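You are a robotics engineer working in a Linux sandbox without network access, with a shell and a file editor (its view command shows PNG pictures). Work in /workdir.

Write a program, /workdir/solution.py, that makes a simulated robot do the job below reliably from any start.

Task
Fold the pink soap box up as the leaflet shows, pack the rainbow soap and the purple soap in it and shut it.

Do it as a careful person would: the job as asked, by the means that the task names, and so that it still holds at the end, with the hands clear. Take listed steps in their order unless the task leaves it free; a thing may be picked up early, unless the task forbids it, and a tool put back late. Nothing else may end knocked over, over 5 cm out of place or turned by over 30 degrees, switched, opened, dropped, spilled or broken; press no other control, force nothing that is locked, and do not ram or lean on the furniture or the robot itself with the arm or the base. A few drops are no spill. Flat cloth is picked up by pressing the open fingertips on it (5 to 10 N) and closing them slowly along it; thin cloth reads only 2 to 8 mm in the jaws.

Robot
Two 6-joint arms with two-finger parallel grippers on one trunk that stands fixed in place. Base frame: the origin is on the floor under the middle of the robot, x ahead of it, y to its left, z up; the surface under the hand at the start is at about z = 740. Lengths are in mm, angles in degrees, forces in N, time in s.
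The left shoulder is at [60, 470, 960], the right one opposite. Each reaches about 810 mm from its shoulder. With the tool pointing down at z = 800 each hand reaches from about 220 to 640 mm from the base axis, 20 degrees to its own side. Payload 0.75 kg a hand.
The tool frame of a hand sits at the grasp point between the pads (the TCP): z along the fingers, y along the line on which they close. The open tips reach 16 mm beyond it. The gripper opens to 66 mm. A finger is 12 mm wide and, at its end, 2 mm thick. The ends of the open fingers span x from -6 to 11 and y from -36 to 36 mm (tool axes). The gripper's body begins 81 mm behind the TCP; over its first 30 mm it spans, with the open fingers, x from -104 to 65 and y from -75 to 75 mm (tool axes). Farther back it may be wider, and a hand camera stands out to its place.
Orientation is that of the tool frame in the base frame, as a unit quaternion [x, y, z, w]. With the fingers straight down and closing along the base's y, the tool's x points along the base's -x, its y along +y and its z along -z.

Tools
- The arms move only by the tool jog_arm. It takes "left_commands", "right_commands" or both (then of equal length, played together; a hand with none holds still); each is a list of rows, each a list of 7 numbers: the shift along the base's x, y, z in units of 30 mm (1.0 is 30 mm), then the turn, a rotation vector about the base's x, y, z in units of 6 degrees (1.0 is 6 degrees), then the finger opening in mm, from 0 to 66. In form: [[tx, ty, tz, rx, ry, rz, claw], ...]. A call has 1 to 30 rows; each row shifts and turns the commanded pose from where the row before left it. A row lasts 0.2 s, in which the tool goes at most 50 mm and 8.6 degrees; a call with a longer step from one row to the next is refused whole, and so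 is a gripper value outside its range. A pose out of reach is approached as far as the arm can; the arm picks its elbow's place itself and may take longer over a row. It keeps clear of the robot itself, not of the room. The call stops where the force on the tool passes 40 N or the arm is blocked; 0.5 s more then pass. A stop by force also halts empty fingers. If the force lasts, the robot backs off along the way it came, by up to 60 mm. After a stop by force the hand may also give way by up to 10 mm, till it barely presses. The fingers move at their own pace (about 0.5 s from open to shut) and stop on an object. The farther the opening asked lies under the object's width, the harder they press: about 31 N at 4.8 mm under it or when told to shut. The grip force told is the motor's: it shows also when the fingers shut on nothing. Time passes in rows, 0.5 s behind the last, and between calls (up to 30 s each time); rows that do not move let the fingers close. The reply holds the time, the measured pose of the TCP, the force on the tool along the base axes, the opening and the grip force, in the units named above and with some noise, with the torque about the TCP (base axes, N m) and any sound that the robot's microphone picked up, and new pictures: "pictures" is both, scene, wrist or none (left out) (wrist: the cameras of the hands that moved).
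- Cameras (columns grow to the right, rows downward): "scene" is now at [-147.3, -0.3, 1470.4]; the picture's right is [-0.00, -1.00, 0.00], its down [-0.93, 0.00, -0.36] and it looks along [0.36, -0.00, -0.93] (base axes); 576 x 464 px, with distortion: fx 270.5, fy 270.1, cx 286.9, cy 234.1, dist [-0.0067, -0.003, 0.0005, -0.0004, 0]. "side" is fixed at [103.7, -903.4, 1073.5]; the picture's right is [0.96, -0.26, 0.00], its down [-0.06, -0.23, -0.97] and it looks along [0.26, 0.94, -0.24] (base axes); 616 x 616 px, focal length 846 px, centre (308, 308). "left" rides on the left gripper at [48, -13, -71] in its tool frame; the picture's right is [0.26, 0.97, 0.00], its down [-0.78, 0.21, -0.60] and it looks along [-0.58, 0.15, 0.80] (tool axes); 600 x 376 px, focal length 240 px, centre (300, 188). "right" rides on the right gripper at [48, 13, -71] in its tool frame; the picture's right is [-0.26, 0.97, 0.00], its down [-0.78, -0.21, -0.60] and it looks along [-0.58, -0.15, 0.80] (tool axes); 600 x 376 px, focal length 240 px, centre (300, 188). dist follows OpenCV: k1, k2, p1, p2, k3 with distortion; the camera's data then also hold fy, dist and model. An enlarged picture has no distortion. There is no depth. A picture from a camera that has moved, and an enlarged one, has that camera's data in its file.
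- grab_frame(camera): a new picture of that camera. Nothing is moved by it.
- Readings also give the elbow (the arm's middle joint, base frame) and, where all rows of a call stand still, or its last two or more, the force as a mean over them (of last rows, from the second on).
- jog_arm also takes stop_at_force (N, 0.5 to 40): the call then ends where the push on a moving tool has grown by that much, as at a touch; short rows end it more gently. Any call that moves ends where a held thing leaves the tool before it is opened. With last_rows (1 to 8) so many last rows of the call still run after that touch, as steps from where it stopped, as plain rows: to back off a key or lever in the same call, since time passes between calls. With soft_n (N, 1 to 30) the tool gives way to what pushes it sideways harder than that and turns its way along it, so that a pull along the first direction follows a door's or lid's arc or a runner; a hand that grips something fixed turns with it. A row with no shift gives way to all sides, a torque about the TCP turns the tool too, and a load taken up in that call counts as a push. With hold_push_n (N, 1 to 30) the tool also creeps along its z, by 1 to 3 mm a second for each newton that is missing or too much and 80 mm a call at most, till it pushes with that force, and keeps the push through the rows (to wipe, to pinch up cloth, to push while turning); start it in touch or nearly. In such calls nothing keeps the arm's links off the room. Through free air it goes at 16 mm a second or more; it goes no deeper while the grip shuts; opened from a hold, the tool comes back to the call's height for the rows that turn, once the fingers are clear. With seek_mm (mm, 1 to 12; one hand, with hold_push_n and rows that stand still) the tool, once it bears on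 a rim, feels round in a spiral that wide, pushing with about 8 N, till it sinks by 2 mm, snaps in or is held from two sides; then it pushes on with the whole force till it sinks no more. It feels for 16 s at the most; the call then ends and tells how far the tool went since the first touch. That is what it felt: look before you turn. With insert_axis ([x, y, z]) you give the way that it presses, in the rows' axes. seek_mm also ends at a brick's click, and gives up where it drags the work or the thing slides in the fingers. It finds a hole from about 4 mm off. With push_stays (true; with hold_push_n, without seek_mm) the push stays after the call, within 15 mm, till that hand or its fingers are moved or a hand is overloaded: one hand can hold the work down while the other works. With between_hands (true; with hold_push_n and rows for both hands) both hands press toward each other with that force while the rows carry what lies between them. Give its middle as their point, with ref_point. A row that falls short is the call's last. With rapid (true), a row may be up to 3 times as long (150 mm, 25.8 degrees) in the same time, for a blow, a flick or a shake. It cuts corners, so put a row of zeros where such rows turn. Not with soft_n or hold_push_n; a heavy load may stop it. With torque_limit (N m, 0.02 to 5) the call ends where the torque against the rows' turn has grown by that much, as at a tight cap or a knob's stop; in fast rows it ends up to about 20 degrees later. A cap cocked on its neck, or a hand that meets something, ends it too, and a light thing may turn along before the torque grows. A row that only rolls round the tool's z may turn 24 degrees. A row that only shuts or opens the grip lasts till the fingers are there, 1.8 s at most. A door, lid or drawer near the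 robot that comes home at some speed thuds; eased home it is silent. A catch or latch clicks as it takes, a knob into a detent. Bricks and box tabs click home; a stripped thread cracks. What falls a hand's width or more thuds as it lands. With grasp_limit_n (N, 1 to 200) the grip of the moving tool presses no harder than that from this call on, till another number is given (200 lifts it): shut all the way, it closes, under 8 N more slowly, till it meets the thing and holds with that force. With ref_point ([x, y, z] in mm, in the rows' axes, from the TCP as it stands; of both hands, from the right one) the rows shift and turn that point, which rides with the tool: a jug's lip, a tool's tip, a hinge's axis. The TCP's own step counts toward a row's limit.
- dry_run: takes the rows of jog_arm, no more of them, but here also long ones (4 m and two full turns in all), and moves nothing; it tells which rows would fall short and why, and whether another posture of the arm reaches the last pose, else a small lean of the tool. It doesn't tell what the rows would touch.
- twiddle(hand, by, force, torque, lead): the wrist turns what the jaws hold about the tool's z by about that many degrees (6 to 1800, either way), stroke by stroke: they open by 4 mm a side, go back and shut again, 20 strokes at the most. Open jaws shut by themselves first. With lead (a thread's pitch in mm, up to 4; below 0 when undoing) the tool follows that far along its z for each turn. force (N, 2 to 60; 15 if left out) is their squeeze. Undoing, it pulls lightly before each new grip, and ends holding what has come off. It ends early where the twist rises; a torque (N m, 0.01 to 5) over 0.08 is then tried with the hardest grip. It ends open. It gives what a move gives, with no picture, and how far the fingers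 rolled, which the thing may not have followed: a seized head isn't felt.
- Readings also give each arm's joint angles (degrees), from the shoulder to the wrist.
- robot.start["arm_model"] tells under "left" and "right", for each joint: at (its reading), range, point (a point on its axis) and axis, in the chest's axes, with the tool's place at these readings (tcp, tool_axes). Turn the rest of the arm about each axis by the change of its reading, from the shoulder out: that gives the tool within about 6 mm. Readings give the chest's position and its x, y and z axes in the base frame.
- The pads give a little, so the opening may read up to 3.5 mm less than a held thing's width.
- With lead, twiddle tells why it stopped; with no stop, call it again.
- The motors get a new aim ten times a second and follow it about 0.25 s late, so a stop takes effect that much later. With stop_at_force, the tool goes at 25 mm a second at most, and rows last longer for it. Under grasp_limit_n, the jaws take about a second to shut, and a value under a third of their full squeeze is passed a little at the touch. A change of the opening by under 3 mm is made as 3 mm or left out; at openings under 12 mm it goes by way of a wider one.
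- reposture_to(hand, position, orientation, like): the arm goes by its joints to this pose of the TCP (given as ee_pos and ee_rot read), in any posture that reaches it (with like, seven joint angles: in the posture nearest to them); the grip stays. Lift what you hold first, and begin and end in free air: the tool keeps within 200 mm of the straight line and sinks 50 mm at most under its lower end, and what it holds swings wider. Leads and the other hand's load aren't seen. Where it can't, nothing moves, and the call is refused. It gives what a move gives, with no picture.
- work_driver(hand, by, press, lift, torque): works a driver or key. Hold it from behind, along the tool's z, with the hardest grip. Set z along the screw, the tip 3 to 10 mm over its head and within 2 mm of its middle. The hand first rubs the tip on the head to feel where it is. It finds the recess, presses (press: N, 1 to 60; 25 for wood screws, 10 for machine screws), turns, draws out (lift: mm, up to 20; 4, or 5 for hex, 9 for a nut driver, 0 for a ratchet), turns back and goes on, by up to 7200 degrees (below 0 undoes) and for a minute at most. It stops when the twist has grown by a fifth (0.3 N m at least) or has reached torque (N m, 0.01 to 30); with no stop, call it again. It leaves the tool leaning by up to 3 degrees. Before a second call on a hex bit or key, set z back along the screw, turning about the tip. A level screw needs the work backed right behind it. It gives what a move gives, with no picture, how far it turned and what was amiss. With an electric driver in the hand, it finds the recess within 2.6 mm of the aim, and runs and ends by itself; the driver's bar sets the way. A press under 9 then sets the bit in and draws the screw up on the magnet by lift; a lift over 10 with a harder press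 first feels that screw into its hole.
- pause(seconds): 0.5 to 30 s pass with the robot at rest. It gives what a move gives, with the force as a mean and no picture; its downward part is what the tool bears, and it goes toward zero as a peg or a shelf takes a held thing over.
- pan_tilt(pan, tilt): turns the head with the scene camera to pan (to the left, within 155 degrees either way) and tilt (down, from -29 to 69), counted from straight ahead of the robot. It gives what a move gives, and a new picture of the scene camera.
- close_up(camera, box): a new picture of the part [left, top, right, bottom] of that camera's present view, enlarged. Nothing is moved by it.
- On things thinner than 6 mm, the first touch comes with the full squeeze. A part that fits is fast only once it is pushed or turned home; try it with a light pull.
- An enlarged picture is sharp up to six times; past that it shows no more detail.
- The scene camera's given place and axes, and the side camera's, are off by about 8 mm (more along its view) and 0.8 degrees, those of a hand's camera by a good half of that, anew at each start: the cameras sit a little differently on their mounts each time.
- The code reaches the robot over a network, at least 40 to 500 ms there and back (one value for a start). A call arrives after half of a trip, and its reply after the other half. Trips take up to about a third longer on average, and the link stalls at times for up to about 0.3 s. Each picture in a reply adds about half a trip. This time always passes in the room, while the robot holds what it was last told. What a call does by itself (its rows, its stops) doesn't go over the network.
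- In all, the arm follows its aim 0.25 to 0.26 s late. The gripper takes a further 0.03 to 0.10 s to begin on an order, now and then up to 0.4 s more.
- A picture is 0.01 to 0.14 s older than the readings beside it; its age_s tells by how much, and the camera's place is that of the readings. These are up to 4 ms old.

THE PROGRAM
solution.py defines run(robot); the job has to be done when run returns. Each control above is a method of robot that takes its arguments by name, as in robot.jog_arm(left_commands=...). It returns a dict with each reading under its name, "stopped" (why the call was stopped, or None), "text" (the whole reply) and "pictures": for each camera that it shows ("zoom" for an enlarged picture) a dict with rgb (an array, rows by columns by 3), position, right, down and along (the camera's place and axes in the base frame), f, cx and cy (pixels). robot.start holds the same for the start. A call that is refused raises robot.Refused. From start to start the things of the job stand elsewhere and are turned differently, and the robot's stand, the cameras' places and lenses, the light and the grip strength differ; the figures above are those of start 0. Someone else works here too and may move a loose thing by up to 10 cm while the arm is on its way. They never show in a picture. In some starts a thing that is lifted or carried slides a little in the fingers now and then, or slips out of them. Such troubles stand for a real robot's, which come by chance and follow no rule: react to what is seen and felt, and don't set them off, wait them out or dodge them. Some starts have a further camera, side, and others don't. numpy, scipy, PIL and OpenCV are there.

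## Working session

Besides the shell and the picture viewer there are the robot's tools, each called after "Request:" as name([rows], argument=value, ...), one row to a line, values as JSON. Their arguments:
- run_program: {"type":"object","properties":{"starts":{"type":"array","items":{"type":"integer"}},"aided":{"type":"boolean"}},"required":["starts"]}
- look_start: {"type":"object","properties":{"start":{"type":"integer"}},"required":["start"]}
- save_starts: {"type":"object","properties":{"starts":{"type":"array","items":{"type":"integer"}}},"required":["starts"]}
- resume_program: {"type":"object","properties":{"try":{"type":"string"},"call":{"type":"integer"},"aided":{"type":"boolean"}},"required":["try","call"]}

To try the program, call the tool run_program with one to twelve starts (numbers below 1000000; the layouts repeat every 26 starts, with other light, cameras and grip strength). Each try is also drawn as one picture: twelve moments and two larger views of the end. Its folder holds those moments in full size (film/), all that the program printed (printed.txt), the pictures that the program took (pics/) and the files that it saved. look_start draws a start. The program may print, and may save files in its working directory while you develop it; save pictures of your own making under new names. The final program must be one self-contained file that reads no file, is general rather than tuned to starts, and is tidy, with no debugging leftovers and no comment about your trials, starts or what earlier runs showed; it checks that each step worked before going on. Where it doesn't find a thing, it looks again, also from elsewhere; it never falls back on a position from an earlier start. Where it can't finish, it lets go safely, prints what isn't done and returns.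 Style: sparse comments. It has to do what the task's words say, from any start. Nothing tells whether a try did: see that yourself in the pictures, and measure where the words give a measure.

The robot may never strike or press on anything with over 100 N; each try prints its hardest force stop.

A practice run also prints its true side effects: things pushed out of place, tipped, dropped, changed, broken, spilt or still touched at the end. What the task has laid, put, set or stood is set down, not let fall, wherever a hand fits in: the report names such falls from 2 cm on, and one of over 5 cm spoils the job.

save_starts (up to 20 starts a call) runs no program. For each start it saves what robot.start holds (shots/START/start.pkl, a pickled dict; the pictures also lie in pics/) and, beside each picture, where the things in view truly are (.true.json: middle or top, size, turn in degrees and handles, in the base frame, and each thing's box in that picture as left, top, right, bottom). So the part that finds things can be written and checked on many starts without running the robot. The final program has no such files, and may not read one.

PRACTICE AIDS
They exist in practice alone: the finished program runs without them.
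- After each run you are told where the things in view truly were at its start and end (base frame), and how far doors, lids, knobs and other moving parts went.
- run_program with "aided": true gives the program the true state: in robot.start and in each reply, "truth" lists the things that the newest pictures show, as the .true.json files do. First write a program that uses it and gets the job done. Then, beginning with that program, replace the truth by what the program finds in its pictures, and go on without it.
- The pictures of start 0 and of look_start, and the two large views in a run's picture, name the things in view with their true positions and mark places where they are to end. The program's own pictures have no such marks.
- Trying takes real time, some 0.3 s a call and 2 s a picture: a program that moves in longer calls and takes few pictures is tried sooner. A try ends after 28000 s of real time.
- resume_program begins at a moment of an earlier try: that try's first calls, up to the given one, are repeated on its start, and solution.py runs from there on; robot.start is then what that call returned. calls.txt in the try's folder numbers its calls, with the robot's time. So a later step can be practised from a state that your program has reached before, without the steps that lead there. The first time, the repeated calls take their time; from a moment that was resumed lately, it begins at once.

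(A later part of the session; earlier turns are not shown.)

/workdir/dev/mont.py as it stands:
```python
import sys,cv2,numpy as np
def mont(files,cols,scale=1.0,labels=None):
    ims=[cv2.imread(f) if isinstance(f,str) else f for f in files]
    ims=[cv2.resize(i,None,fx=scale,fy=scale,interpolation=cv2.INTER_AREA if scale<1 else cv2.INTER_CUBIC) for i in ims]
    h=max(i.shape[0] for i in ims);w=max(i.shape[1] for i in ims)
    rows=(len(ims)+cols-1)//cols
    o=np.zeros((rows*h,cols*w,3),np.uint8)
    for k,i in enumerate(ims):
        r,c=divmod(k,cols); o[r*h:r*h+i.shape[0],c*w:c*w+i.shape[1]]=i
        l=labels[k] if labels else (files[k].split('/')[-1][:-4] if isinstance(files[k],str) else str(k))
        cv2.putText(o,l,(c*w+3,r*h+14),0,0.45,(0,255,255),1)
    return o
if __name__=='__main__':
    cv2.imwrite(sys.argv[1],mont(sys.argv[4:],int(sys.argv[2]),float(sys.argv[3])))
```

```bash
cd /workdir && for s in 25 16 10 3 18 0 13 1 7 12 20 22; do echo "=== $s"; grep "TROUBLE\|STOP\|REACH\|LAG\|^#.* do \|==" runs/081_start$s/log.txt | cut -c1-150 | head -24; done
```

```text
=== 25
#38 == ready t 92.7 real 126
#58 do left side [407.4  77.2  51.8] 0.48 right [[90 [28.0 0.0 180 36.0 0.60]] [1 [28.0 0.0 180 36.0 0.60]] [1 [28.0 0.0 180 36.0 0.60]]]
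#90 STOP stopped in row 14 (left hand): the force on the tool passed its limit at 40 N (the reading True
#91 TROUBLE stopped in row 14 (left hand): the force on the tool passed its limit at 40 N (the readings are from after the stop); the commanded pose i
#96 LAG right [-3.7 -4.1 -5.8]
#107 do right side [350.9  40.2  48.1] 0.40 left [[-90 [-38.0 -24.0 60.0 36.0 0.60]] [1 [-38.0 -24.0 60.0 36.0 0.60]] [-1 [-28.0 0.0 60.0 36.0 0.60]]]
#162 == right_side t 427 real 677
#169 do left side [442.  -18.9  89.9] 0.38 right [[90 [28.0 0.0 180 36.0 0.60]] [1 [18.0 0.0 180 36.0 0.60]] [1 [18.0 0.0 180 36.0 0.60]]]
#223 == left_side t 598 real 876
#230 do front wall [ 420.9   80.1 -179.7] 0.07 left [[-90 [0.0 40.0 -90.0 36.0 0.60]] [-90 [0.0 68.0 -90.0 36.0 0.60]]]
#401 TROUBLE the front wall doesn't stay | 
#408 do front wall [426.4  76.4 179.9] 0.07 left [[-90 [0.0 40.0 -90.0 36.0 0.60]] [-90 [0.0 68.0 -90.0 36.0 0.60]]]
#562 TROUBLE the front wall doesn't stay | 
#569 do front wall [426.4  73.8 179.7] 0.08 left [[-90 [0.0 40.0 -90.0 36.0 0.60]] [-90 [0.0 68.0 -90.0 36.0 0.60]]]
#726 TROUBLE the front wall doesn't stay | 
#733 do front wall [427.   72.7 179.7] 0.08 left [[-90 [0.0 40.0 -90.0 36.0 0.60]] [-90 [0.0 68.0 -90.0 36.0 0.60]]]
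#888 TROUBLE the front wall doesn't stay | 
=== 16
#28 LAG right [-1.4 -1.2 -9. ]
#40 == ready t 82.7 real 165
#58 LAG right [ 4.1 -0.5  5.8]
#60 do right side [351.1 177.5  24.5] 0.55 left [[-90 [-38.0 -24.0 30.0 36.0 -0.0]] [-1 [-28.0 0.0 30.0 36.0 -0.0]] [-1 [-28.0 0.0 30.0 36.0 -0.0]]]
#113 == right_side t 277 real 518
#120 do left side [ 358.1  160.  -120.2] 1.1 left [[-90 [28.0 0.0 180 36.0 -0.0]] [-1 [18.0 0.0 180 36.0 -0.0]] [1 [18.0 0.0 180 36.0 -0.0]]]
#174 == left_side t 428 real 693
#182 do front wall [338.  199.3 139.4] 0.95 left [[-90 [0.0 40.0 -90.0 36.0 -0.0]] [-90 [0.0 68.0 -90.0 36.0 -0.0]]]
#238 == curled t 522 real 820
#260 STOP stopped in row 3 (left hand): the held thing left the tool; the commanded pose is now the  True
#271 STOP stopped in row 2 (left hand): the held thing left the tool; the commanded pose is now the  True
#276 STOP stopped in row 2 (left hand): the held thing left the tool; the commanded pose is now the  True
#301 STOP stopped in row 2 (right hand): the force on the tool passed its limit at 46 N (the reading True
#302 TROUBLE stopped in row 2 (right hand): the force on the tool passed its limit at 46 N (the readings are from after the stop); the commanded pose 
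#307 LAG right [ -5.2  -4.3 -11.3]
#309 do front wall [329.9 188.6 140. ] 1.0 left [[-90 [0.0 40.0 -60.0 36.0 0.60]] [-90 [0.0 68.0 -60.0 36.0 0.60]]]
#317 == curled t 623 real 957
#398 STOP stopped in row 3 (right hand): the force on the tool passed its limit at 44 N (the reading True
#399 TROUBLE stopped in row 3 (right hand): the force on the tool passed its limit at 44 N (the readings are from after the stop); the commanded pose 
#406 TROUBLE there is no place within reach for the front wall | 
#411 TROUBLE there is no place within reach for the front wall | 
=== 10
#40 == ready t 86.5 real 189
#40 do left side [ 325.   169.4 -147.3] 0.32 left [[-90 [38.0 24.0 -120 36.0 0.60]] [-1 [28.0 0.0 -120 36.0 0.60]] [-1 [38.0 24.0 -120 36.0 0.60]]]
#99 == left_side t 240 real 480
#106 do right side [ 381.9   37.4 -100.2] 0.45 right [[-90 [-28.0 0.0 0.0 36.0 0.60]] [1 [-18.0 0.0 0.0 36.0 0.60]] [1 [-18.0 0.0 0.0 36.0 0.60]]]
#161 == right_side t 396 real 656
#169 do front wall [419.8 100.2 179.9] 0.08 left [[-90 [0.0 40.0 -90.0 36.0 0.60]] [-90 [0.0 68.0 -90.0 36.0 0.60]]]
#227 == curled t 499 real 790
#259 TROUBLE the front wall jams | 
#266 do front wall [425.9  94.  177.9] 0.08 left [[-90 [0.0 40.0 -90.0 36.0 0.60]] [-90 [0.0 68.0 -90.0 36.0 0.60]]]
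#278 == curled t 578 real 895
#314 TROUBLE the front wall jams | 
#321 do front wall [425.2  93.8 178.5] 0.07 left [[-90 [0.0 40.0 -90.0 36.0 0.60]] [-90 [0.0 68.0 -90.0 36.0 0.60]]]
#364 STOP stopped in row 4 (left hand): the held thing left the tool; the commanded pose is now the  True
#365 TROUBLE stopped in row 4 (left hand): the held thing left the tool; the commanded pose is now the measured one |  {BW:0.50 IW:1.5 WT:22.1 FW:102 
#370 LAG right [ 0.3 -1.4 -7.5]
#372 do front wall [424.9  92.5 178. ] 0.08 left [[-90 [0.0 40.0 -90.0 36.0 0.60]] [-90 [0.0 68.0 -90.0 36.0 0.60]]]
#382 == curled t 740 real 1135
#459 TROUBLE the tabs didn't click |  {WT:145 IW:5.9 FW:76.9 LFE:154 RFE:154}
=== 3
#42 == ready t 111 real 177
#53 do left side [ 358.5  173.8 -158.5] 0.67 left [[-90 [38.0 24.0 -120 36.0 0.60]] [-1 [28.0 0.0 -120 36.0 0.60]] [-1 [38.0 24.0 -120 36.0 0.60]]]
#113 == left_side t 307 real 538
#121 do right side [378.3 141.3  39.8] 0.58 left [[-90 [-28.0 0.0 0.0 36.0 0.60]] [-1 [-18.0 0.0 0.0 36.0 0.60]] [-1 [-18.0 0.0 0.0 36.0 0.60]]]
#176 == right_side t 484 real 742
#184 do front wall [403.2 164.2 129.9] 0.29 left [[-90 [0.0 40.0 -90.0 36.0 0.60]] [-90 [0.0 68.0 -90.0 36.0 0.60]]]
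#363 TROUBLE the front wall doesn't stay | 
#371 do front wall [400.6 162.8 129.9] 0.30 left [[-90 [0.0 40.0 -90.0 36.0 0.60]] [-90 [0.0 68.0 -90.0 36.0 0.60]]]
#533 TROUBLE the front wall doesn't stay | 
#541 do front wall [397.  160.5 130.8] 0.29 left [[-90 [0.0 40.0 -90.0 36.0 0.60]] [-90 [0.0 68.0 -90.0 36.0 0.60]]]
#701 TROUBLE the front wall doesn't stay | 
#709 do front wall [395.1 157.3 131.1] 0.31 left [[-90 [0.0 40.0 -90.0 36.0 0.60]] [-90 [0.0 68.0 -90.0 36.0 0.60]]]
#871 TROUBLE the front wall doesn't stay | 
=== 18
#38 == ready t 77.5 real 110
#60 do left side [ 300.4  194.6 -148. ] 0.51 left [[-90 [38.0 24.0 -120 36.0 0.60]] [-1 [28.0 0.0 -120 36.0 0.60]] [-1 [38.0 24.0 -120 36.0 0.60]]]
#121 == left_side t 289 real 520
#129 do right side [398.2 117.5  59.4] 0.78 left [[-90 [-38.0 0.0 -30.0 36.0 0.60]] [1 [-18.0 -24.0 -30.0 36.0 0.60]] [-1 [-18.0 -24.0 -30.0 36.0 0.60
#185 == right_side t 450 real 708
#196 do front wall [383.  201.9 139.9] 0.71 left [[-90 [0.0 40.0 -90.0 36.0 0.60]] [-90 [0.0 68.0 -90.0 36.0 0.60]]]
#204 REACH [right hand out of reach, approached as far as the arm can: row 2 (row 2: joint 2 at its end (1 is at the shoulder); short by 7.0 mm and 1.
#204 TROUBLE a pose was out of reach |  at [379. 200. 140.   0.]
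#212 do front wall [381.5 196.5 140.1] 0.59 left [[-90 [0.0 40.0 -90.0 36.0 0.60]] [-90 [0.0 68.0 -90.0 36.0 0.60]]]
#270 == curled t 603 real 907
#300 TROUBLE the front wall jams | 
#308 do front wall [379.  193.4 140.5] 0.55 left [[-90 [0.0 40.0 -90.0 36.0 0.60]] [-90 [0.0 68.0 -90.0 36.0 0.60]]]
#424 == curled t 820 real 1248
#456 STOP stopped in row 4 (left hand): the force on the tool passed its limit at 50 N (the readings True
#457 TROUBLE stopped in row 4 (left hand): the force on the tool passed its limit at 50 N (the readings are from after the stop); the commanded pose i
#463 LAG right [ 1.3 -3.  -6.9]
#465 do front wall [381.9 189.3 139.7] 0.55 left [[-90 [0.0 40.0 -90.0 36.0 0.60]] [-90 [0.0 68.0 -90.0 36.0 0.60]]]
#475 == curled t 903 real 1371
#497 STOP stopped in row 3 (left hand): the held thing left the tool; the commanded pose is now the  True
#502 STOP stopped in row 4 (left hand): the held thing left the tool; the commanded pose is now the  True
#507 STOP stopped in row 2 (left hand): the held thing left the tool; the commanded pose is now the  True
#550 TROUBLE the tabs didn't click |  {FW:12.9 IW:103 BW:40.7 WT:25.5 RFE:87.0 LFE:70.7 RS:80.2 LS:80.2} at [370. 179. 140.  41.]
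#556 LAG right [ 4.8 -4.  -6.3]
=== 0
#38 == ready t 80.3 real 155
#60 do right side [294.9  -9.9 -54.9] 0.29 right [[90 [-38.0 24.0 -60.0 36.0 0.60]] [-1 [-28.0 0.0 -60.0 36.0 0.60]] [1 [-38.0 24.0 -60.0 36.0 0.60]]]
#116 == right_side t 290 real 525
#131 do left side [378.8  18.9  89.3] 0.46 right [[90 [38.0 0.0 180 22.0 0.40]] [1 [28.0 0.0 180 22.0 0.40]] [1 [28.0 0.0 180 22.0 0.40]]]
#186 == left_side t 466 real 725
#193 do front wall [421.6  80.3 179.4] 0.16 left [[-90 [0.0 40.0 -90.0 36.0 0.60]] [-90 [0.0 68.0 -90.0 36.0 0.60]]]
#366 TROUBLE the front wall doesn't stay | 
#373 do front wall [422.4  75.9 177.9] 0.20 left [[-90 [0.0 40.0 -90.0 36.0 0.60]] [-90 [0.0 68.0 -90.0 36.0 0.60]]]
#530 TROUBLE the front wall doesn't stay | 
#543 do front wall [421.2  78.1 179.3] 0.08 left [[-90 [0.0 40.0 -90.0 36.0 0.60]] [-90 [0.0 68.0 -90.0 36.0 0.60]]]
#703 TROUBLE the front wall doesn't stay | 
#710 do front wall [419.8  74.4 178.5] 0.10 left [[-90 [0.0 40.0 -90.0 36.0 0.60]] [-90 [0.0 68.0 -90.0 36.0 0.60]]]
#721 STOP stopped in row 3 (left hand): the force on the tool passed its limit at 40 N (the readings True
#722 TROUBLE stopped in row 3 (left hand): the force on the tool passed its limit at 40 N (the readings are from after the stop); the commanded pose i
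#724 STOP stopped in row 6 (right hand): the force on the tool passed its limit at 44 N (the reading True
#727 LAG left [-4.   1.8 -9.8]
#728 LAG right [-3.1 -0.9 -9.7]
=== 13
#45 == ready t 109 real 216
#74 do left side [ 299.4  200.3 -149.2] 0.46 left [[-90 [38.0 24.0 -120 36.0 0.60]] [-1 [28.0 0.0 -120 36.0 0.60]] [-1 [38.0 24.0 -120 36.0 0.60]]]
#133 == left_side t 329 real 593
#141 do right side [377.  101.1  59.9] 0.89 left [[-90 [-38.0 0.0 -30.0 36.0 0.60]] [1 [-18.0 -24.0 -30.0 36.0 0.60]] [-1 [-18.0 -24.0 -30.0 36.0 0.60
#197 == right_side t 488 real 779
#205 do front wall [340.1 197.9 149.6] 0.62 left [[-90 [0.0 40.0 -90.0 36.0 -0.0]] [-90 [0.0 68.0 -90.0 36.0 -0.0]]]
#264 == curled t 591 real 913
#290 STOP stopped in row 2 (left hand): the held thing left the tool; the commanded pose is now the  True
#330 STOP stopped in row 2 (right hand): the force on the tool passed its limit at 44 N (the reading True
#331 TROUBLE stopped in row 2 (right hand): the force on the tool passed its limit at 44 N (the readings are from after the stop); the commanded pose 
#336 LAG right [ -4.4  -2.  -11.8]
#344 do front wall [341.3 201.8 149.7] 0.64 left [[-90 [0.0 40.0 -90.0 36.0 -0.0]] [-90 [0.0 68.0 -90.0 36.0 -0.0]]]
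#403 == curled t 777 real 1213
#471 TROUBLE the tabs didn't click |  {BW:5.3 IW:0.40 WT:11.1 FW:70.9 LFE:90.3 RFE:90.0} at [338. 191. 149.   5.]
#478 do front wall [334.8 194.7 148.5] 0.62 left [[-90 [0.0 40.0 -90.0 36.0 -0.0]] [-90 [0.0 68.0 -90.0 36.0 -0.0]]]
#492 == curled t 894 real 1429
#516 STOP stopped in row 5 (left hand): the force on the tool passed its limit at 40 N (the readings True
#517 TROUBLE stopped in row 5 (left hand): the force on the tool passed its limit at 40 N (the readings are from after the stop); the commanded pose i
#522 LAG right [-1.3 -2.7 -8.1]
#524 do front wall [330.3 187.8 148.3] 0.69 left [[-90 [0.0 40.0 -90.0 36.0 -0.0]] [-90 [0.0 68.0 -90.0 36.0 -0.0]]]
#536 == curled t 964 real 1543
#563 STOP stopped in row 4 (left hand): the force on the tool passed its limit at 40 N (the readings True
#564 TROUBLE stopped in row 4 (left hand): the force on the tool passed its limit at 40 N (the readings are from after the stop); the commanded pose i
#569 LAG right [-0.4 -1.  -7.4]
=== 1
#40 == ready t 83.2 real 171
#80 do left side [ 309.5  182.2 -153. ] 0.35 left [[-90 [38.0 24.0 -120 36.0 0.60]] [-1 [28.0 0.0 -120 36.0 0.60]] [-1 [38.0 24.0 -120 36.0 0.60]]]
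#138 == left_side t 332 real 579
#154 do right side [358.4  59.3  80. ] 0.70 left [[-90 [-38.0 0.0 0.0 22.0 0.40]] [1 [-28.0 0.0 0.0 22.0 0.40]] [1 [-28.0 0.0 0.0 22.0 0.40]]]
#209 == right_side t 513 real 793
#216 do front wall [339.2 174.4 150. ] 0.31 left [[-90 [0.0 40.0 -60.0 36.0 0.60]] [-90 [0.0 68.0 -60.0 36.0 0.60]]]
#272 == curled t 609 real 913
#344 TROUBLE the tabs didn't click |  {BW:5.3 IW:0.30 WT:11.1 FW:70.2 LFE:85.9 RFE:87.3} at [341. 169. 151.   5.]
#351 do front wall [342.3 168.6 149.7] 0.31 left [[-90 [0.0 40.0 -60.0 36.0 0.60]] [-90 [0.0 68.0 -60.0 36.0 0.60]]]
#366 == curled t 731 real 1115
#391 TROUBLE the front wall jams | 
#398 do front wall [339.8 163.7 149.4] 0.32 left [[-90 [0.0 40.0 -60.0 36.0 0.60]] [-90 [0.0 68.0 -60.0 36.0 0.60]]]
#407 == curled t 795 real 1209
#440 STOP stopped in row 3 (left hand): the force on the tool passed its limit at 50 N (the readings True
#441 TROUBLE stopped in row 3 (left hand): the force on the tool passed its limit at 50 N (the readings are from after the stop); the commanded pose i
#448 do front wall [341.8 164.2 148.5] 0.33 left [[-90 [0.0 40.0 -60.0 36.0 0.60]] [-90 [0.0 68.0 -60.0 36.0 0.60]]]
#457 == curled t 870 real 1318
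#512 == front_wall t 929 real 1439
#519 do left lid wing [261.7  99.1 -90.6] 0.13 left [[-90 [40.0 135 180 36.0 -0.0]]]
#552 == left_lid_wing t 1012 real 1562
#561 do right lid wing [420.6  62.6  60.1] 0.35 left [[-90 [-40.0 108 30.0 29.0 0.50]]]
#594 == right_lid_wing t 1098 real 1684
#601 do lid flap [380.   40.3  -9.9] 0.12 left [[-90 [0.0 25.0 90.0 29.0 -0.0]]]
#644 == lid_flap t 1185 real 1807
=== 7
#40 == ready t 102 real 170
#60 do right side [354.  151.8  23.1] 0.33 left [[-90 [-38.0 -24.0 60.0 36.0 0.60]] [-1 [-38.0 -24.0 60.0 36.0 0.60]] [-1 [-28.0 0.0 60.0 36.0 0.60]]]
#123 == right_side t 362 real 599
#133 do left side [361.5 100.6  80.3] 0.68 right [[-90 [18.0 0.0 180 36.0 0.60]] [1 [18.0 0.0 180 36.0 0.60]] [1 [18.0 0.0 180 36.0 0.60]]]
#156 STOP stopped in row 16 (right hand): the force on the tool passed its limit at 40 N (the readin True
#157 TROUBLE stopped in row 16 (right hand): the force on the tool passed its limit at 40 N (the readings are from after the stop); the commanded pose
#164 do left side [368.8 104.1  80.9] 0.74 right [[-90 [18.0 0.0 180 36.0 0.60]] [1 [18.0 0.0 180 36.0 0.60]] [1 [18.0 0.0 180 36.0 0.60]]]
#199 STOP stopped in row 16 (right hand): the force on the tool passed its limit at 40 N (the readin True
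#200 TROUBLE stopped in row 16 (right hand): the force on the tool passed its limit at 40 N (the readings are from after the stop); the commanded pose
#214 do left side [360.8 100.1  80. ] 0.67 right [[-90 [18.0 0.0 180 36.0 0.60]] [1 [18.0 0.0 180 36.0 0.60]] [1 [18.0 0.0 180 36.0 0.60]]]
#237 STOP stopped in row 14 (left hand): the force on the tool passed its limit at 46 N (the reading True
#238 TROUBLE stopped in row 14 (left hand): the force on the tool passed its limit at 46 N (the readings are from after the stop); the commanded pose 
#242 LAG left [-7.5  1.2 -4.9]
#245 do left side [368.2 106.5  80.8] 0.76 right [[-90 [18.0 0.0 180 36.0 0.60]] [1 [18.0 0.0 180 36.0 0.60]] [1 [18.0 0.0 180 36.0 0.60]]]
#302 == left_side t 816 real 1119
#308 do front wall [400.4 163.3 130. ] 0.29 left [[-90 [0.0 40.0 -90.0 36.0 0.60]] [-90 [0.0 68.0 -90.0 36.0 0.60]]]
#363 == curled t 935 real 1286
#399 STOP stopped in row 5 (left hand): the force on the tool passed its limit at 40 N (the readings True
#400 TROUBLE stopped in row 5 (left hand): the force on the tool passed its limit at 40 N (the readings are from after the stop); the commanded pose i
#406 LAG right [-1.8 -2.7 -9.2]
#408 do front wall [399.1 155.9 129. ] 0.30 left [[-90 [0.0 40.0 -90.0 36.0 0.60]] [-90 [0.0 68.0 -90.0 36.0 0.60]]]
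#418 == curled t 1047 real 1450
#472 == front_wall t 1131 real 1591
#480 do left lid wing [ 300.6  181.8 -129.7] 0.04 left [[-90 [40.0 135 150 36.0 0.60]]]
=== 12
#39 LAG right [ 5.4  2.8 11.8]
#45 == ready t 115 real 205
#65 do left side [ 366.2  169.  -155.2] 0.35 left [[-90 [38.0 24.0 -120 36.0 0.60]] [-1 [28.0 0.0 -120 36.0 0.60]] [-1 [38.0 24.0 -120 36.0 0.60]]]
#127 == left_side t 333 real 575
#134 do right side [ 360.   103.4 -100.7] 0.59 right [[-90 [-28.0 0.0 0.0 36.0 0.60]] [1 [-18.0 0.0 0.0 36.0 0.60]] [1 [-18.0 0.0 0.0 36.0 0.60]]]
#168 STOP stopped in row 17 (right hand): the force on the tool passed its limit at 40 N (the readin True
#169 TROUBLE stopped in row 17 (right hand): the force on the tool passed its limit at 40 N (the readings are from after the stop); the commanded pose
#174 LAG right [-2.8 -5.3 -7. ]
#182 do right side [ 359.4  102.9 -100.9] 0.59 right [[-90 [-28.0 0.0 0.0 36.0 0.60]] [1 [-18.0 0.0 0.0 36.0 0.60]] [1 [-18.0 0.0 0.0 36.0 0.60]]]
#233 == right_side t 587 real 869
#239 do front wall [344.4 138.7 158.9] 0.19 left [[-90 [0.0 40.0 -60.0 36.0 0.60]] [-90 [0.0 68.0 -60.0 36.0 0.60]]]
#294 == curled t 690 real 1002
#347 == curled t 752 real 1118
#392 == curled t 806 real 1221
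#436 == curled t 856 real 1313
#483 TROUBLE the front wall doesn't stay |  {FW:64.5}
#490 do front wall [342.6 139.4 160.5] 0.18 left [[-90 [0.0 40.0 -60.0 36.0 0.60]] [-90 [0.0 68.0 -60.0 36.0 0.60]]]
#509 == curled t 968 real 1507
#573 == curled t 1046 real 1664
#623 == curled t 1104 real 1764
#667 == curled t 1155 real 1854
#710 == curled t 1206 real 1937
#752 TROUBLE the front wall doesn't stay |  {FW:64.8}
#759 do front wall [343.3 137.  160.1] 0.18 left [[-90 [0.0 40.0 -60.0 36.0 0.60]] [-90 [0.0 68.0 -60.0 36.0 0.60]]]
=== 20
#26 LAG right [ -0.4  -4.3 -11.2]
#28 LAG right [-2.6  2.4  6.8]
#30 LAG right [ 1.4 -4.7 -6.5]
#42 == ready t 102 real 193
#53 do left side [ 396.3   94.  -124.4] 0.30 left [[-90 [38.0 0.0 150 36.0 0.60]] [-1 [28.0 0.0 150 36.0 0.60]] [1 [28.0 0.0 150 36.0 0.60]]]
#108 == left_side t 288 real 515
#108 do right side [ 399.5   92.4 -122.2] 0.63 right [[90 [-28.0 0.0 0.0 36.0 0.60]] [1 [-18.0 0.0 0.0 36.0 0.60]] [1 [-18.0 0.0 0.0 36.0 0.60]]]
#141 STOP stopped in row 14 (left hand): the force on the tool passed its limit at 40 N (the reading True
#142 TROUBLE stopped in row 14 (left hand): the force on the tool passed its limit at 40 N (the readings are from after the stop); the commanded pose 
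#146 LAG left [-2.   1.6 -6.8]
#155 do right side [ 359.9   78.2 -109.6] 0.51 right [[-90 [-28.0 0.0 0.0 36.0 0.60]] [1 [-18.0 0.0 0.0 36.0 0.60]] [1 [-18.0 0.0 0.0 36.0 0.60]]]
#206 == right_side t 508 real 764
#212 do front wall [340.  177.3 149.8] 0.31 left [[-90 [0.0 40.0 -60.0 36.0 0.60]] [-90 [0.0 68.0 -60.0 36.0 0.60]]]
#267 == curled t 603 real 884
#303 STOP stopped in row 2 (left hand): the held thing left the tool; the commanded pose is now the  True
#323 == curled t 664 real 973
#391 TROUBLE the tabs didn't click |  {WT:88.0 IW:94.2 FW:58.2 RFE:105 LFE:107}
#398 do front wall [335.5 173.4 149.8] 0.32 left [[-90 [0.0 40.0 -60.0 36.0 0.60]] [-90 [0.0 68.0 -60.0 36.0 0.60]]]
#417 == curled t 793 real 1200
#493 TROUBLE the tabs didn't click |  {FW:67.0 LFE:114 RFE:113}
#500 do front wall [331.9 169.6 150.7] 0.32 left [[-90 [0.0 40.0 -60.0 36.0 0.60]] [-90 [0.0 68.0 -60.0 36.0 0.60]]]
#519 == curled t 931 real 1441
#597 TROUBLE the tabs didn't click |  {FW:67.3 LFE:114 RFE:113}
#604 do front wall [337.9 166.1 149. ] 0.33 left [[-90 [0.0 40.0 -60.0 36.0 0.60]] [-90 [0.0 68.0 -60.0 36.0 0.60]]]
=== 22
#44 == ready t 102 real 140
#118 TROUBLE the box can't be brought into place for the right side | 
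#195 TROUBLE the box can't be brought into place for the right side | 
#272 TROUBLE the box can't be brought into place for the right side | 
#349 TROUBLE the box can't be brought into place for the right side | 
```

```bash
cd /workdir && for s in 25 10 12; do echo "=== $s"; awk '/do front wall/{c++} c==1' runs/081_start$s/log.txt | grep -v "press \|find_box\|soap " | head -48 | cut -c1-170; done
```

```text
=== 25
#230 do front wall [ 420.9   80.1 -179.7] 0.07 left [[-90 [0.0 40.0 -90.0 36.0 0.60]] [-90 [0.0 68.0 -90.0 36.0 0.60]]]
#232 locate left [[80 1.00] [77 1.00]] [ 1.8  1.4 -1.4] {} |  err [ 0.7  0.5 -0.1]
#234 locate right [[84 1.00] [82 1.00]] [-3.1 -1.6  0.6] {} |  err [-2.3 -1.1  0.8]
#239 locate left [[79 1.00] [79 1.00]] [ 0.2  0.1 -1.6] {} |  err [ 0.9  0.6 -0.1]
#245 pressed [-3.3 -0.5] | 
#253 pried [-17.2  37. ] 35.1 |  {IW:13.7 WT:27.7 FW:14.1} at [423.  80. 180.   0.]
#259 raised {IW:7.8 WT:24.1}
#260 [56 31 12] [56.9 32.1] [1.5 0] |  {IW:10.1 WT:27.6}
#262 [48 35 12] [50.  34.9] [1.9 0] |  {IW:12.6 WT:38.3 FW:12.7}
#264 [39 36 12] [39.4 37.2] [2.4 0] |  {WT:54.7}
#266 [30 35 12] [28.6 36.2] [3.5 0] |  {IW:10.9 WT:79.7 FW:9.9}
#268 [22 32 12] [20.5 32.5] [4.0 0] |  {WT:99.8 FW:7.7}
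#272 [16 41 12] [12.5 42.6] [2.6 1] |  {IW:0.50 FW:1.3 WT:58.6}
#274 [5 47 14] [ 5.1 46.4] [4.0 0] | 
#276 [-8 49 16] [-9.5 47.8] [3.6 0] | 
#278 [-17 48 16] [-16.2  48.2] [4.0 0] | 
#280 [-23 45 16] [-24.2  45. ] [3.6 0] | 
#284 locate left [[96 1.00] [98 1.00]] [ 1.8 -2.2 -1. ] {front wall:2.8 wall top:54.0 inner wall:5.3} |  err [ 1.7  0.4 -0.6]
#288 raised {WT:57.5 FW:2.4}
#289 [56 31 12] [54.8 31.6] [3.6 0] | 
#291 [48 35 12] [50.5 33.5] [4.5 0] |  {WT:63.9}
#293 [39 36 12] [39.8 36.8] [3.1 0] |  {IW:2.6 WT:77.2}
#295 [30 35 12] [28.8 35.8] [2.6 0] |  {IW:4.8 WT:93.9}
#297 [22 32 12] [21.4 32.9] [3.3 0] |  {IW:6.4 WT:107}
#300 [16 41 12] [17.7 39.6] [3.8 0] |  {WT:102 FW:9.7}
#303 [5 47 14] [ 5.5 44.4] [4.4 1] |  {IW:0.60 FW:1.3 WT:62.6}
#305 [-8 49 16] [-8.7 49.8] [4.1 0] | 
#307 [-17 48 16] [-16.6  48.8] [4.7 0] | 
#309 [-23 45 16] [-23.4  44.9] [4.2 0] | 
#313 locate left [[98 1.00] [97 1.00]] [ 0.2 -0.3 -1.1] {front wall:2.9 wall top:56.0 inner wall:7.8} |  err [ 1.9  0.1 -0.7]
#317 raised {WT:58.1 FW:2.3}
#318 [56 31 12] [54.9 30.6] [4.2 0] | 
#320 [48 35 12] [48.4 34. ] [4.1 0] |  {WT:65.9}
#322 [39 36 12] [41.  35.7] [3.4 0] |  {IW:2.1 WT:75.8} at [423.  78. 180.   0.]
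#324 [30 35 12] [29.8 36.7] [2.6 0] |  {IW:4.1 WT:92.1 FW:3.6}
#326 [22 32 12] [22.3 33.3] [3.8 0] |  {IW:5.9 FW:2.1 WT:106}
#329 [16 41 12] [16.  39.2] [5.2 0] |  {IW:0.60 WT:69.3}
#332 [5 47 14] [ 5.4 45.4] [5.3 1] |  {WT:62.6}
#334 [-8 49 16] [-8.4 49.2] [3.5 0] | 
#336 [-17 48 16] [-17.5  48.3] [3.7 0] | 
#338 [-23 45 16] [-22.1  44.9] [3.9 0] | 
#342 locate left [[101 1.00] [104 1.00]] [ 0.4 -0.1 -1.1] {front wall:3.1 wall top:57.3 inner wall:6.1} |  err [ 2.3  1.  -0.6]
#346 raised {WT:58.2}
#347 [56 31 12] [55.3 30.5] [4.5 0] | 
#349 [48 35 12] [49.7 33.8] [4.2 0] |  {WT:64.1 FW:3.1}
#351 [39 36 12] [40.  36.7] [3.3 0] |  {IW:2.0 WT:76.7}
#353 [30 35 12] [29.  35.8] [4.0 0] |  {IW:4.2 WT:94.2}
#355 [22 32 12] [23.2 33.1] [3.9 0] |  {IW:5.6 FW:1.9 WT:105}
=== 10
#169 do front wall [419.8 100.2 179.9] 0.08 left [[-90 [0.0 40.0 -90.0 36.0 0.60]] [-90 [0.0 68.0 -90.0 36.0 0.60]]]
#172 locate left [[70 0.84] [72 0.84]] [-0.7 -0.3 -1.1] {} |  err [-2.9  2.  -0.5]
#174 locate right [[104 1.00] [106 1.00]] [ 2.3 -1.5 -0.3] {} |  err [-0.6  0.5  0. ]
#179 locate left [[88 1.00] [88 1.00]] [-0.5 -0.5 -1.3] {} |  err [-3.4  2.5 -0.7]
#185 pressed [-3.3  0.3] |  at [422.  96. 180.   0.]
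#193 pried [-13.7  33.9] 35.1 |  {IW:13.6 WT:20.7 FW:14.1}
#199 raised {IW:9.2 WT:18.1 FW:12.9}
#201 [56 31 12] [56.6 30.4] [4.7 1] |  {IW:12.7 WT:25.2}
#204 [48 35 12] [45.  34.9] [2.8 1] |  {IW:9.1 WT:23.1 FW:27.8}
#206 [39 36 12] [38.5 38.7] [1.9 0] |  {WT:24.8 FW:32.5}
#208 [30 35 12] [30.9 35. ] [2.7 0] |  {IW:7.3 WT:21.8 FW:40.7}
#210 [22 32 12] [22.6 31.8] [2.3 0] |  {IW:3.8 WT:17.4 FW:50.3} at [422.  94. 179.   0.]
#213 [16 41 12] [14.7 38.8] [1.8 0] |  {IW:1.7 WT:13.8 BW:1.1 FW:62.6}
#215 [5 47 14] [ 3.8 47.7] [3.9 0] |  {BW:2.6 FW:77.3 LFE:86.1} at [422.  94. 179.   2.]
#217 [-8 49 16] [-7.4 49. ] [2.9 0] |  {BW:1.5 FW:91.8 LFE:97.3 RFE:96.2}
#220 [-17 48 16] [-17.4  49. ] [1.1 1] |  {IW:3.0 WT:18.9 FW:102 LFE:137 RFE:147 LS:69.8 RS:73.4} at [422.  94. 179.   0.]
#223 [-23 45 16] [-24.5  47.3] [3.6 1] |  {IW:4.5 WT:22.5 FW:107 LFE:150 RFE:151 LS:65.9 RS:66.2}
#227 locate left [[91 0.97] [91 0.97]] [-0.3 -3.9  0.5] {front wall:60.6 wall top:65.4 inner wall:16.9} |  {IW:1.5 WT:10.8 FW:62.3 LS:64.4 RS:62.9 LFE:87.9 RFE:88.5} err 
#227 == curled t 499 real 790
#235 [[57 37] [29 57]] 1.3 -0.71 -1.4 [0.33 0] |  {BW:0.10}
#238 [[42 36] [14 57]] -0.33 0.23 0.90 [2.2 1] |  {FW:75.6}
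#240 [[28 34] [0 57]] 0.29 -0.39 -0.54 [2.0 0] |  {BW:1.5 FW:87.6}
#242 [[17 32] [-11 56]] 1.00 0.44 -1.2 [3.5 0] |  {WT:12.1 FW:97.0 LFE:106 RFE:105} at [422.  94. 179.   2.]
#244 [[7 30] [-20 53]] 1.1 -0.86 0.23 [1.8 0] |  {WT:18.5 IW:4.0 FW:105 LFE:137 RFE:133}
#246 [[4 26] [-24 46]] 0.52 1.2 1.1 [2.0 0] |  {BW:0.10 WT:24.1 IW:6.5 FW:110 LFE:152 RFE:150 LS:63.0} at [422.  94. 179.   0.]
#250 [[3 23] [-24 38]] 1.1 2.5 1.9 [7.0 2] |  {WT:31.9 FW:114 IW:4.4 RFE:152 LS:55.5 RS:55.4}
#254 [[3 20] [-23 30]] -4.8 3.9 2.5 [15.4 2] |  {WT:40.1 FW:125 IW:2.4 LFE:158 RFE:158 LS:42.8 RS:42.7}
#258 [[2 17] [-21 23]] -5.5 10.1 3.5 [18.7 2] |  {WT:34.2 FW:127 LFE:152 RFE:152 LS:38.2}
#259 TROUBLE the front wall jams | 
#266 states [[10341 2.2 0 0] [10963 10.4 50.0 7.0] [12504 72.3 15.8 3.0] [12389 65.4 40.0 11.6] [12523 65.3 38.6 51.9] [12610 65.9 82.4 102]]
#266 survey {WT:19.7 FW:74.5 RFE:94.1 LFE:94.1 RS:58.8} err [ 3.9  0.  -1.1]
=== 12
#239 do front wall [344.4 138.7 158.9] 0.19 left [[-90 [0.0 40.0 -60.0 36.0 0.60]] [-90 [0.0 68.0 -60.0 36.0 0.60]]]
#241 locate left [[46 0.99] [47 1.00]] [-3.1  5.5 -0.1] {} |  err [ 6.4  0.2 -1. ]
#243 locate right [[100 1.00] [95 1.00]] [ 0.4 -2.9 -0.3] {} |  err [ 6.8 -2.7 -0.4]
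#248 locate left [[48 1.00] [49 1.00]] [ 0.7 -0.1  0.4] {} |  err [ 6.1 -0.9 -0.8]
#253 pressed [-0.8  1.3] | 
#261 pried [-12.8  36.3] 35.1 |  {IW:13.9 WT:29.9 FW:8.0}
#267 raised {IW:7.1 WT:25.0 FW:12.7}
#269 [56 31 12] [55.1 30. ] [5.1 1] |  {IW:10.8 WT:32.0}
#271 [48 35 12] [48.2 35. ] [2.6 0] |  {WT:33.2 FW:19.3}
#273 [39 36 12] [39.2 35.8] [2.9 0] |  {WT:35.0 FW:26.7}
#275 [30 35 12] [29.6 35.5] [3.3 0] |  {IW:7.0 WT:30.9 FW:39.1}
#277 [22 32 12] [22.  31.2] [3.4 0] |  {IW:2.1 WT:22.5 FW:52.1}
#280 [16 41 12] [13.9 41.2] [1.8 0] |  {WT:18.2 BW:1.8 FW:63.2}
#282 [5 47 14] [ 4.2 46.6] [0.59 0] |  {FW:79.0 LFE:86.0}
#284 [-8 49 16] [-6.6 47.9] [0.63 0] |  {FW:92.4 LFE:98.2 RFE:102}
#287 [-17 48 16] [-17.  48.] [2.9 1] |  {WT:25.0 FW:102 LFE:136 RFE:148 LS:68.2 RS:72.6} at [335. 142. 161.   0.]
#290 [-23 45 16] [-27.1  48.9] [3.6 1] |  {IW:5.9 WT:32.5 FW:107 LFE:145 LS:64.2 RS:65.4}
#294 locate left [[47 0.96] [39 1.00]] [ 4.1 -7.1  1.4] {front wall:59.4 wall top:76.1 inner wall:23.6} |  {IW:1.5 WT:16.4 FW:62.1 LS:61.2 LFE:85.6 RS:64.0 RFE:88.6} err 
#294 == curled t 690 real 1002
#301 [[57 37] [29 57]] 0.76 -1.1 -1.6 [0.95 0] |  {BW:0.10}
#303 [[42 36] [14 57]] 0.29 -0.09 0.70 [1.6 0] |  {FW:76.4}
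#305 [[28 34] [0 57]] 0.33 1.5 -0.54 [1.5 0] |  {BW:1.2 FW:89.0 LFE:91.5 RFE:91.5}
#308 [[17 32] [-11 56]] -0.21 0.50 -1.2 [3.4 1] |  {WT:21.2 IW:2.5 FW:98.6 LFE:110 RFE:112 LS:62.8}
#312 [[7 30] [-20 53]] -0.16 1.7 0.53 [3.8 2] |  {BW:0.10 WT:25.0 IW:4.1 FW:105 LFE:132 RFE:136}
#316 [[4 26] [-24 46]] 0.23 1.1 -0.51 [7.7 2] |  {WT:36.4 IW:6.9 FW:109 LFE:143 RFE:146 LS:60.1}
#320 [[3 23] [-24 38]] -1.1 1.3 1.0 [9.3 2] |  {WT:58.9 LFE:148 RFE:148 LS:58.0 RS:58.4}
#324 [[3 20] [-23 30]] 1.8 0.59 0.54 [6.5 2] |  {WT:100 FW:107 IW:5.6 LFE:167 RFE:167 RS:60.5}
#328 [[2 17] [-21 23]] 4.0 2.1 0.33 [7.5 2] |  {WT:126 FW:95.3 LS:60.9 RS:62.9}
#330 [[2 12] [-20 16]] 0.21 -0.84 1.4 [12.0 0] |  {WT:131 FW:93.6 LFE:165 RFE:165}
#334 [[2 9] [-19 11]] 0.11 3.6 2.1 [19.2 2] |  {WT:134 FW:92.2 IW:4.6}
#336 rock -9 0 3.9 26.7 0 |  {IW:7.3 FW:86.7 WT:137 LFE:162 RFE:163 RS:63.9}
#338 rock -7 0 5.4 24.4 0 |  {FW:81.9 WT:141 LFE:159 RFE:160}
#340 rock -5 15 5.1 18.0 0 |  {FW:66.1 BW:2.0 WT:152 LFE:148 RFE:151} at [336. 143. 161.   2.]
#342 rock -4 0 4.1 18.6 0 |  {IW:71.6 FW:83.3 BW:0.40 WT:92.7 LFE:152 RFE:154} at [336. 143. 161.   0.]
#344 TEXT [heard: click, click stops so far: 1, the hardest at 40 N]
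#344 rock -5 15 3.8 7.8 2 |  {IW:91.1 FW:74.1 WT:90.7 LFE:115 RFE:117}
#346 TEXT [heard: click, click stops so far: 1, the hardest at 40 N]
#347 locate left [[75 0.87] [67 0.80]] [ 5.  -1.6  0.5] {front wall:63.7 wall top:72.0 inner wall:60.0} |  {WT:101 IW:77.9 FW:66.8 LFE:119 RFE:122} err [15.2 -7.7 -1. ]
#347 == curled t 752 real 1118
#351 [[57 37] [29 57]] -0.18 1.8 -1.6 [1.4 2] |  {FW:63.9 LFE:118 RFE:121}
#354 [[42 36] [14 57]] -0.98 1.1 1.0 [0.77 1] | 
#356 [[28 34] [0 57]] 1.2 -0.60 -0.24 [2.2 0] | 
#358 [[17 32] [-11 56]] 1.5 -1.0 -0.88 [1.7 0] | 
#360 [[7 30] [-20 53]] 0.53 0.31 0.73 [3.0 0] |  {FW:81.8 LFE:127 RFE:129}
#364 [[4 26] [-24 46]] 0.81 1.4 -0.51 [5.1 2] |  {WT:98.2 BW:2.0 FW:86.1 IW:80.7 LFE:130 RFE:132} at [335. 142. 161.   2.]
#366 [[3 23] [-24 38]] 0.72 0.88 0.71 [7.1 0] |  {BW:0.10 FW:87.0} at [335. 142. 161.   0.]
#368 [[3 20] [-23 30]] 0.30 1.1 0.84 [9.4 0] |  {WT:96.8 IW:82.2}
#371 [[2 17] [-21 23]] -0.07 0.50 1.1 [7.9 1] |  {WT:95.2 BW:2.2 IW:83.8 FW:89.2 LFE:132 RFE:133} at [335. 142. 161.   2.]
```

```bash
cd /workdir && diff <(sed -n '/^ROLLS/,/^# Lid flap/p;/def curl/,/def roll_in/p' dev/src_v4/f_job.py) <(sed -n '/^ROLLS/,/^# Lid flap/p;/def curl/,/def roll_in/p' src/f_job.py); ls dev/ | head -80
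```

```text
4,6c4,6
< # Front wall: way of one finger that curls it over (outward, up, lean), then of both fingers that take it between them.
< CURL = [(50, 42, 12), (38, 53, 14), (24, 61, 17), (9, 66, 20), (-6, 66, 20), (-18, 62, 20), (-24, 55, 18), (-24, 49, 16),
<         (-17, 45, 14), (-10, 41, 14)]
---
> # Front wall: ways of one finger (outward, up, lean) that bend its top up and swing it over, then of both fingers round it.
> BEND = [(56, 31, 12), (48, 35, 12), (39, 36, 12), (30, 35, 12), (22, 32, 12)]
> SWING = [(16, 41, 12), (5, 47, 14), (-8, 49, 16), (-17, 48, 16), (-23, 45, 16)]
12,30c12,34
<         """Raises the front wall, then bends its top over and draws it back, so that the top crease takes a good set."""
<         rig, way = self.rig, [(42, 64, 20), *CURL[3:]]
<         if self.angles["front wall"] < 25:
<             if self.angles["front wall"] + self.angles["wall top"] < 20:
<                 self.pry(arm, crease, 10, 48, 47)
<             rig.move(arm, crease.pose(82, 6), crease.pose(79, 0), speed=6, load=-2 * UP)
<             rows, way = [], CURL
<             for a in (4, 8, 12, 18, 24, 30):
<                 z = max(76 * sind(a) - 5 - 0.15 * a, 0)
<                 rows += arm.rows([crease.pose(crease.touching(a, z) - 1.5 - a / 30, z)], 5, load=crease.vector(-3, 1))
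<             rig.send({arm: rows})
<             TRUTH("raised", arm.name)  #DEV
<         for place in way:
<             rig.servo(arm, crease.pose(*place), 14, tolerance=3, tries=2)
<             if place[0] < 0: LOG(place, crease.place(arm)); TRUTH("", arm.name)  #DEV
<         self.robot.pause(seconds=3)
<         rig.move(arm, crease.pose(-8, 58, 20), crease.pose(6, 80, 20), crease.pose(40, 88, 20), speed=10, load=NO_FORCE)
<         self.angles["inner wall"] = 6
<         self.locate(arm, **{"front wall": 52, "wall top": 55}, **{name: self.angles[name] for name in ("left side", "right side")})
---
>         """Bends the front wall's top up while the wall still lies flat, then swings both over."""
>         rig = self.rig
>         if self.angles["front wall"] > 30:
>             rig.move(arm, crease.pose(-10, 85), crease.pose(-5, 45), speed=12, claw=30)
>             rig.move(arm, *[crease.pose(*place) for place in ((12, 36), (26, 20), (33, 4))], speed=5, load=-10 * UP)
>             self.robot.pause(seconds=5)
>             rig.move(arm, crease.pose(30, 60), crease.pose(88, 60), speed=12, load=NO_FORCE)
>         if self.angles["wall top"] < 20:
>             self.pry(arm, crease, 10, 48, 47)
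>         rig.move(arm, crease.pose(84, 8), speed=12, claw=30)
>         rig.move(arm, crease.pose(79, 0), speed=6, load=-2 * UP)
>         rows = []
>         for a in (4, 8, 12, 18, 24, 30):
>             z = max(76 * sind(a) - 5 - 0.15 * a, 0)
>             rows += arm.rows([crease.pose(crease.touching(a, z) - 1.5 - a / 30, z)], 5, load=crease.vector(-3, 1))
>         rig.send({arm: rows})
>         TRUTH("raised", arm.name)  #DEV
>         for way in (BEND, SWING):
>             for place in way:
>                 rig.servo(arm, crease.pose(*place), 14, tolerance=3, tries=2)
>                 LOG(place, crease.place(arm), rig.servoed); TRUTH("", arm.name)  #DEV
>             self.robot.pause(seconds=3)
>         rig.move(arm, crease.pose(-8, 60, 18), crease.pose(6, 80, 20), crease.pose(40, 88, 20), speed=10, load=NO_FORCE)
a3.py
a3b.py
a4.py
a5.py
a6.py
a7.py
build.py
col.py
dryrows.pkl
e1.py
e2.py
e3.py
e4.py
ed.py
front.py
full.py
g1.py
geo.py
harness.py
last.sh
lay.py
lay2.py
lib.py
lib0.py
lid.py
lt.py
m.png
mont.py
p1.txt
p2.txt
pinch.py
pre.py
rect.py
s1.py
show.sh
shut.py
shut2.py
shut_ok.py
src_v1
src_v2
src_v3
src_v4
strict.py
t1.py
t10.py
t11.py
t12.py
t2.py
t3.py
t4.py
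t5.py
t6.py
t7.py
t8.py
t9.py
t_find.py
tv.py
vis0.py
x1.py
x10.py
x11.py
x12.py
x13.py
x14.py
x15.py
x16.py
x17.py
x18.py
x19.py
x2.py
x20.py
x21.py
x22.py
x23.py
x3.py
x4.py
x5.py
x6.py
x7.py
x8.py
```

```bash
cd /workdir && ls runs/081_start10/ | tr '\n' ' ' | cut -c1-900; echo; python3 dev/mont.py dev/m.png 2 1 runs/081_start10/o0226.jpg runs/081_start12/o0293.jpg runs/081_start25/o0283.jpg runs/081_start25/o0238.jpg 2>&1 | tail -1; cat dev/lib.py; cat dev/front.py
```

```text
calls.txt ck_curled.pkl ck_left_side.pkl ck_ready.pkl ck_right_side.pkl film film.png log.txt o0042.jpg o0042.pkl o0044.jpg o0044.pkl o0049.jpg o0049.pkl o0071.jpg o0071.pkl o0078.jpg o0078.pkl o0091.jpg o0091.pkl o0102.jpg o0102.pkl o0106.jpg o0106.pkl o0110.jpg o0110.pkl o0112.jpg o0112.pkl o0116.jpg o0116.pkl o0138.jpg o0138.pkl o0145.jpg o0145.pkl o0153.jpg o0153.pkl o0165.jpg o0165.pkl o0169.jpg o0169.pkl o0172.jpg o0172.pkl o0174.jpg o0174.pkl o0179.jpg o0179.pkl o0227.jpg o0227.pkl o0268.jpg o0268.pkl o0270.jpg o0270.pkl o0273.jpg o0273.pkl o0278.jpg o0278.pkl o0323.jpg o0323.pkl o0325.jpg o0325.pkl o0326.jpg o0326.pkl o0331.jpg o0331.pkl o0374.jpg o0374.pkl o0376.jpg o0376.pkl o0377.jpg o0377.pkl o0382.jpg o0382.pkl pics printed.txt solution.py 


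import glob,pickle,json,time,sys
exec(''.join(open(f).read() for f in sorted(glob.glob('/workdir/src/*.py'))))
np.set_printoptions(precision=1,suppress=True,linewidth=200)
def fmt(a):
    if isinstance(a,(float,np.floating)):return f'{a:.2f}' if abs(a)<1 else f'{a:.1f}'
    if isinstance(a,(list,tuple)):return '['+' '.join(map(fmt,a))+']'
    if isinstance(a,dict):return '{'+' '.join(f'{k}:{fmt(v)}' for k,v in a.items())+'}'
    return str(a)
QUIET=False
def LOG(*a):
    if not QUIET:print(' '.join(map(fmt,a)))
def TRUTH(*a):pass
def load(f):
    d=json.load(open(f[:-4]+'.json'));d['rgb']=cv2.imread(f)[...,::-1].copy();return d
def truth(s):
    T={}
    for f in glob.glob(f'/workdir/shots/{s}/pics/*.true.json'):
        d=json.load(open(f))
        for x in (d['things'] if isinstance(d,dict) else d): T[x['name']]=x
    return T
class FakeRobot:
    def __init__(s,n=9):s.start=pickle.load(open(f'/workdir/shots/{n}/start.pkl','rb'))
def balanced(pic):
    return View(pic,View(pic).grey_at([(x, y, TABLE) for x in range(260, 560, 10) for y in range(-300, 560, 10)]))
def restore(f):
    import zlib
    h=open('/workdir/dev/harness.py').read();exec(h[h.index('def enc'):h.index('def CHECK')],globals())
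    n,arms,state,cams,room,grey,seen=pickle.loads(zlib.decompress(open(f,'rb').read()))
    job=Job(FakeRobot());job.rig.room,job.rig.grey=dec(room),grey;job.__dict__.update(dec(state))
    for a,d in zip(job.rig.arms,arms):a.__dict__.update(dec(d))
    return job
_P={}
def kept(run,n):
    h=open('/workdir/dev/harness.py').read();exec(h[h.index('def enc'):h.index('def CHECK')],globals())
    pose,box,angles,grey,*more=pickle.load(open(f'/workdir/runs/{run}/o{n:04d}.pkl','rb'))
    if run not in _P:_P[run]={f:cv2.resize(cv2.imread(f),(60,38),interpolation=3).astype(float) for f in glob.glob(f'/workdir/runs/{run}/pics/*t.png')}
    o=cv2.resize(cv2.imread(f'/workdir/runs/{run}/o{n:04d}.jpg'),(60,38),interpolation=3)
    f=min(_P[run],key=lambda f:np.abs(_P[run][f]-o).mean())
    v=View(load(f),grey[f[:-4].split('_')[-1]]);v.pose=dec(pose);v.more=[dec(m) for m in more[:2]];nm=f[:-4].split('_')[-1]
    if len(more)>2: p,R,w=more[2][nm];hand=Pose(p,R)
    else:
        s=-1 if nm=='left' else 1;R=np.array([[0.26*-s,.97,0],[-.78,.21*-s,-.6],[-.58,.15*-s,.8]]).T
        hand,w=v.pose*Pose([48,13*s,-71],Rotation.from_matrix(R).as_matrix()).inv()*Pose(TIP),32
    v.hide_fingers(hand,w)
    return v,dec(box),angles
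STRICT=True
def experiment(job):
    for group in (lambda: map(job.side_stage, ("left","right")), lambda: [job.front_stage()]):
        if not job.done:
            job.persist(job.prepare); job.done.append("measuring"); CHECK("ready", job)
        while stages := [stage for stage in group() if stage.name not in job.done]:
            job.done.append(job.persist(lambda: job.advance(stages)).name)
            CHECK(job.done[-1].replace(" ", "_"), job)
```

```bash
cd /workdir && python3 dev/mont.py dev/m.png 2 1 runs/081_start10/o0227.jpg runs/081_start12/o0294.jpg runs/081_start25/o0284.jpg runs/081_start25/o0239.jpg
```

```text
(no output)
```

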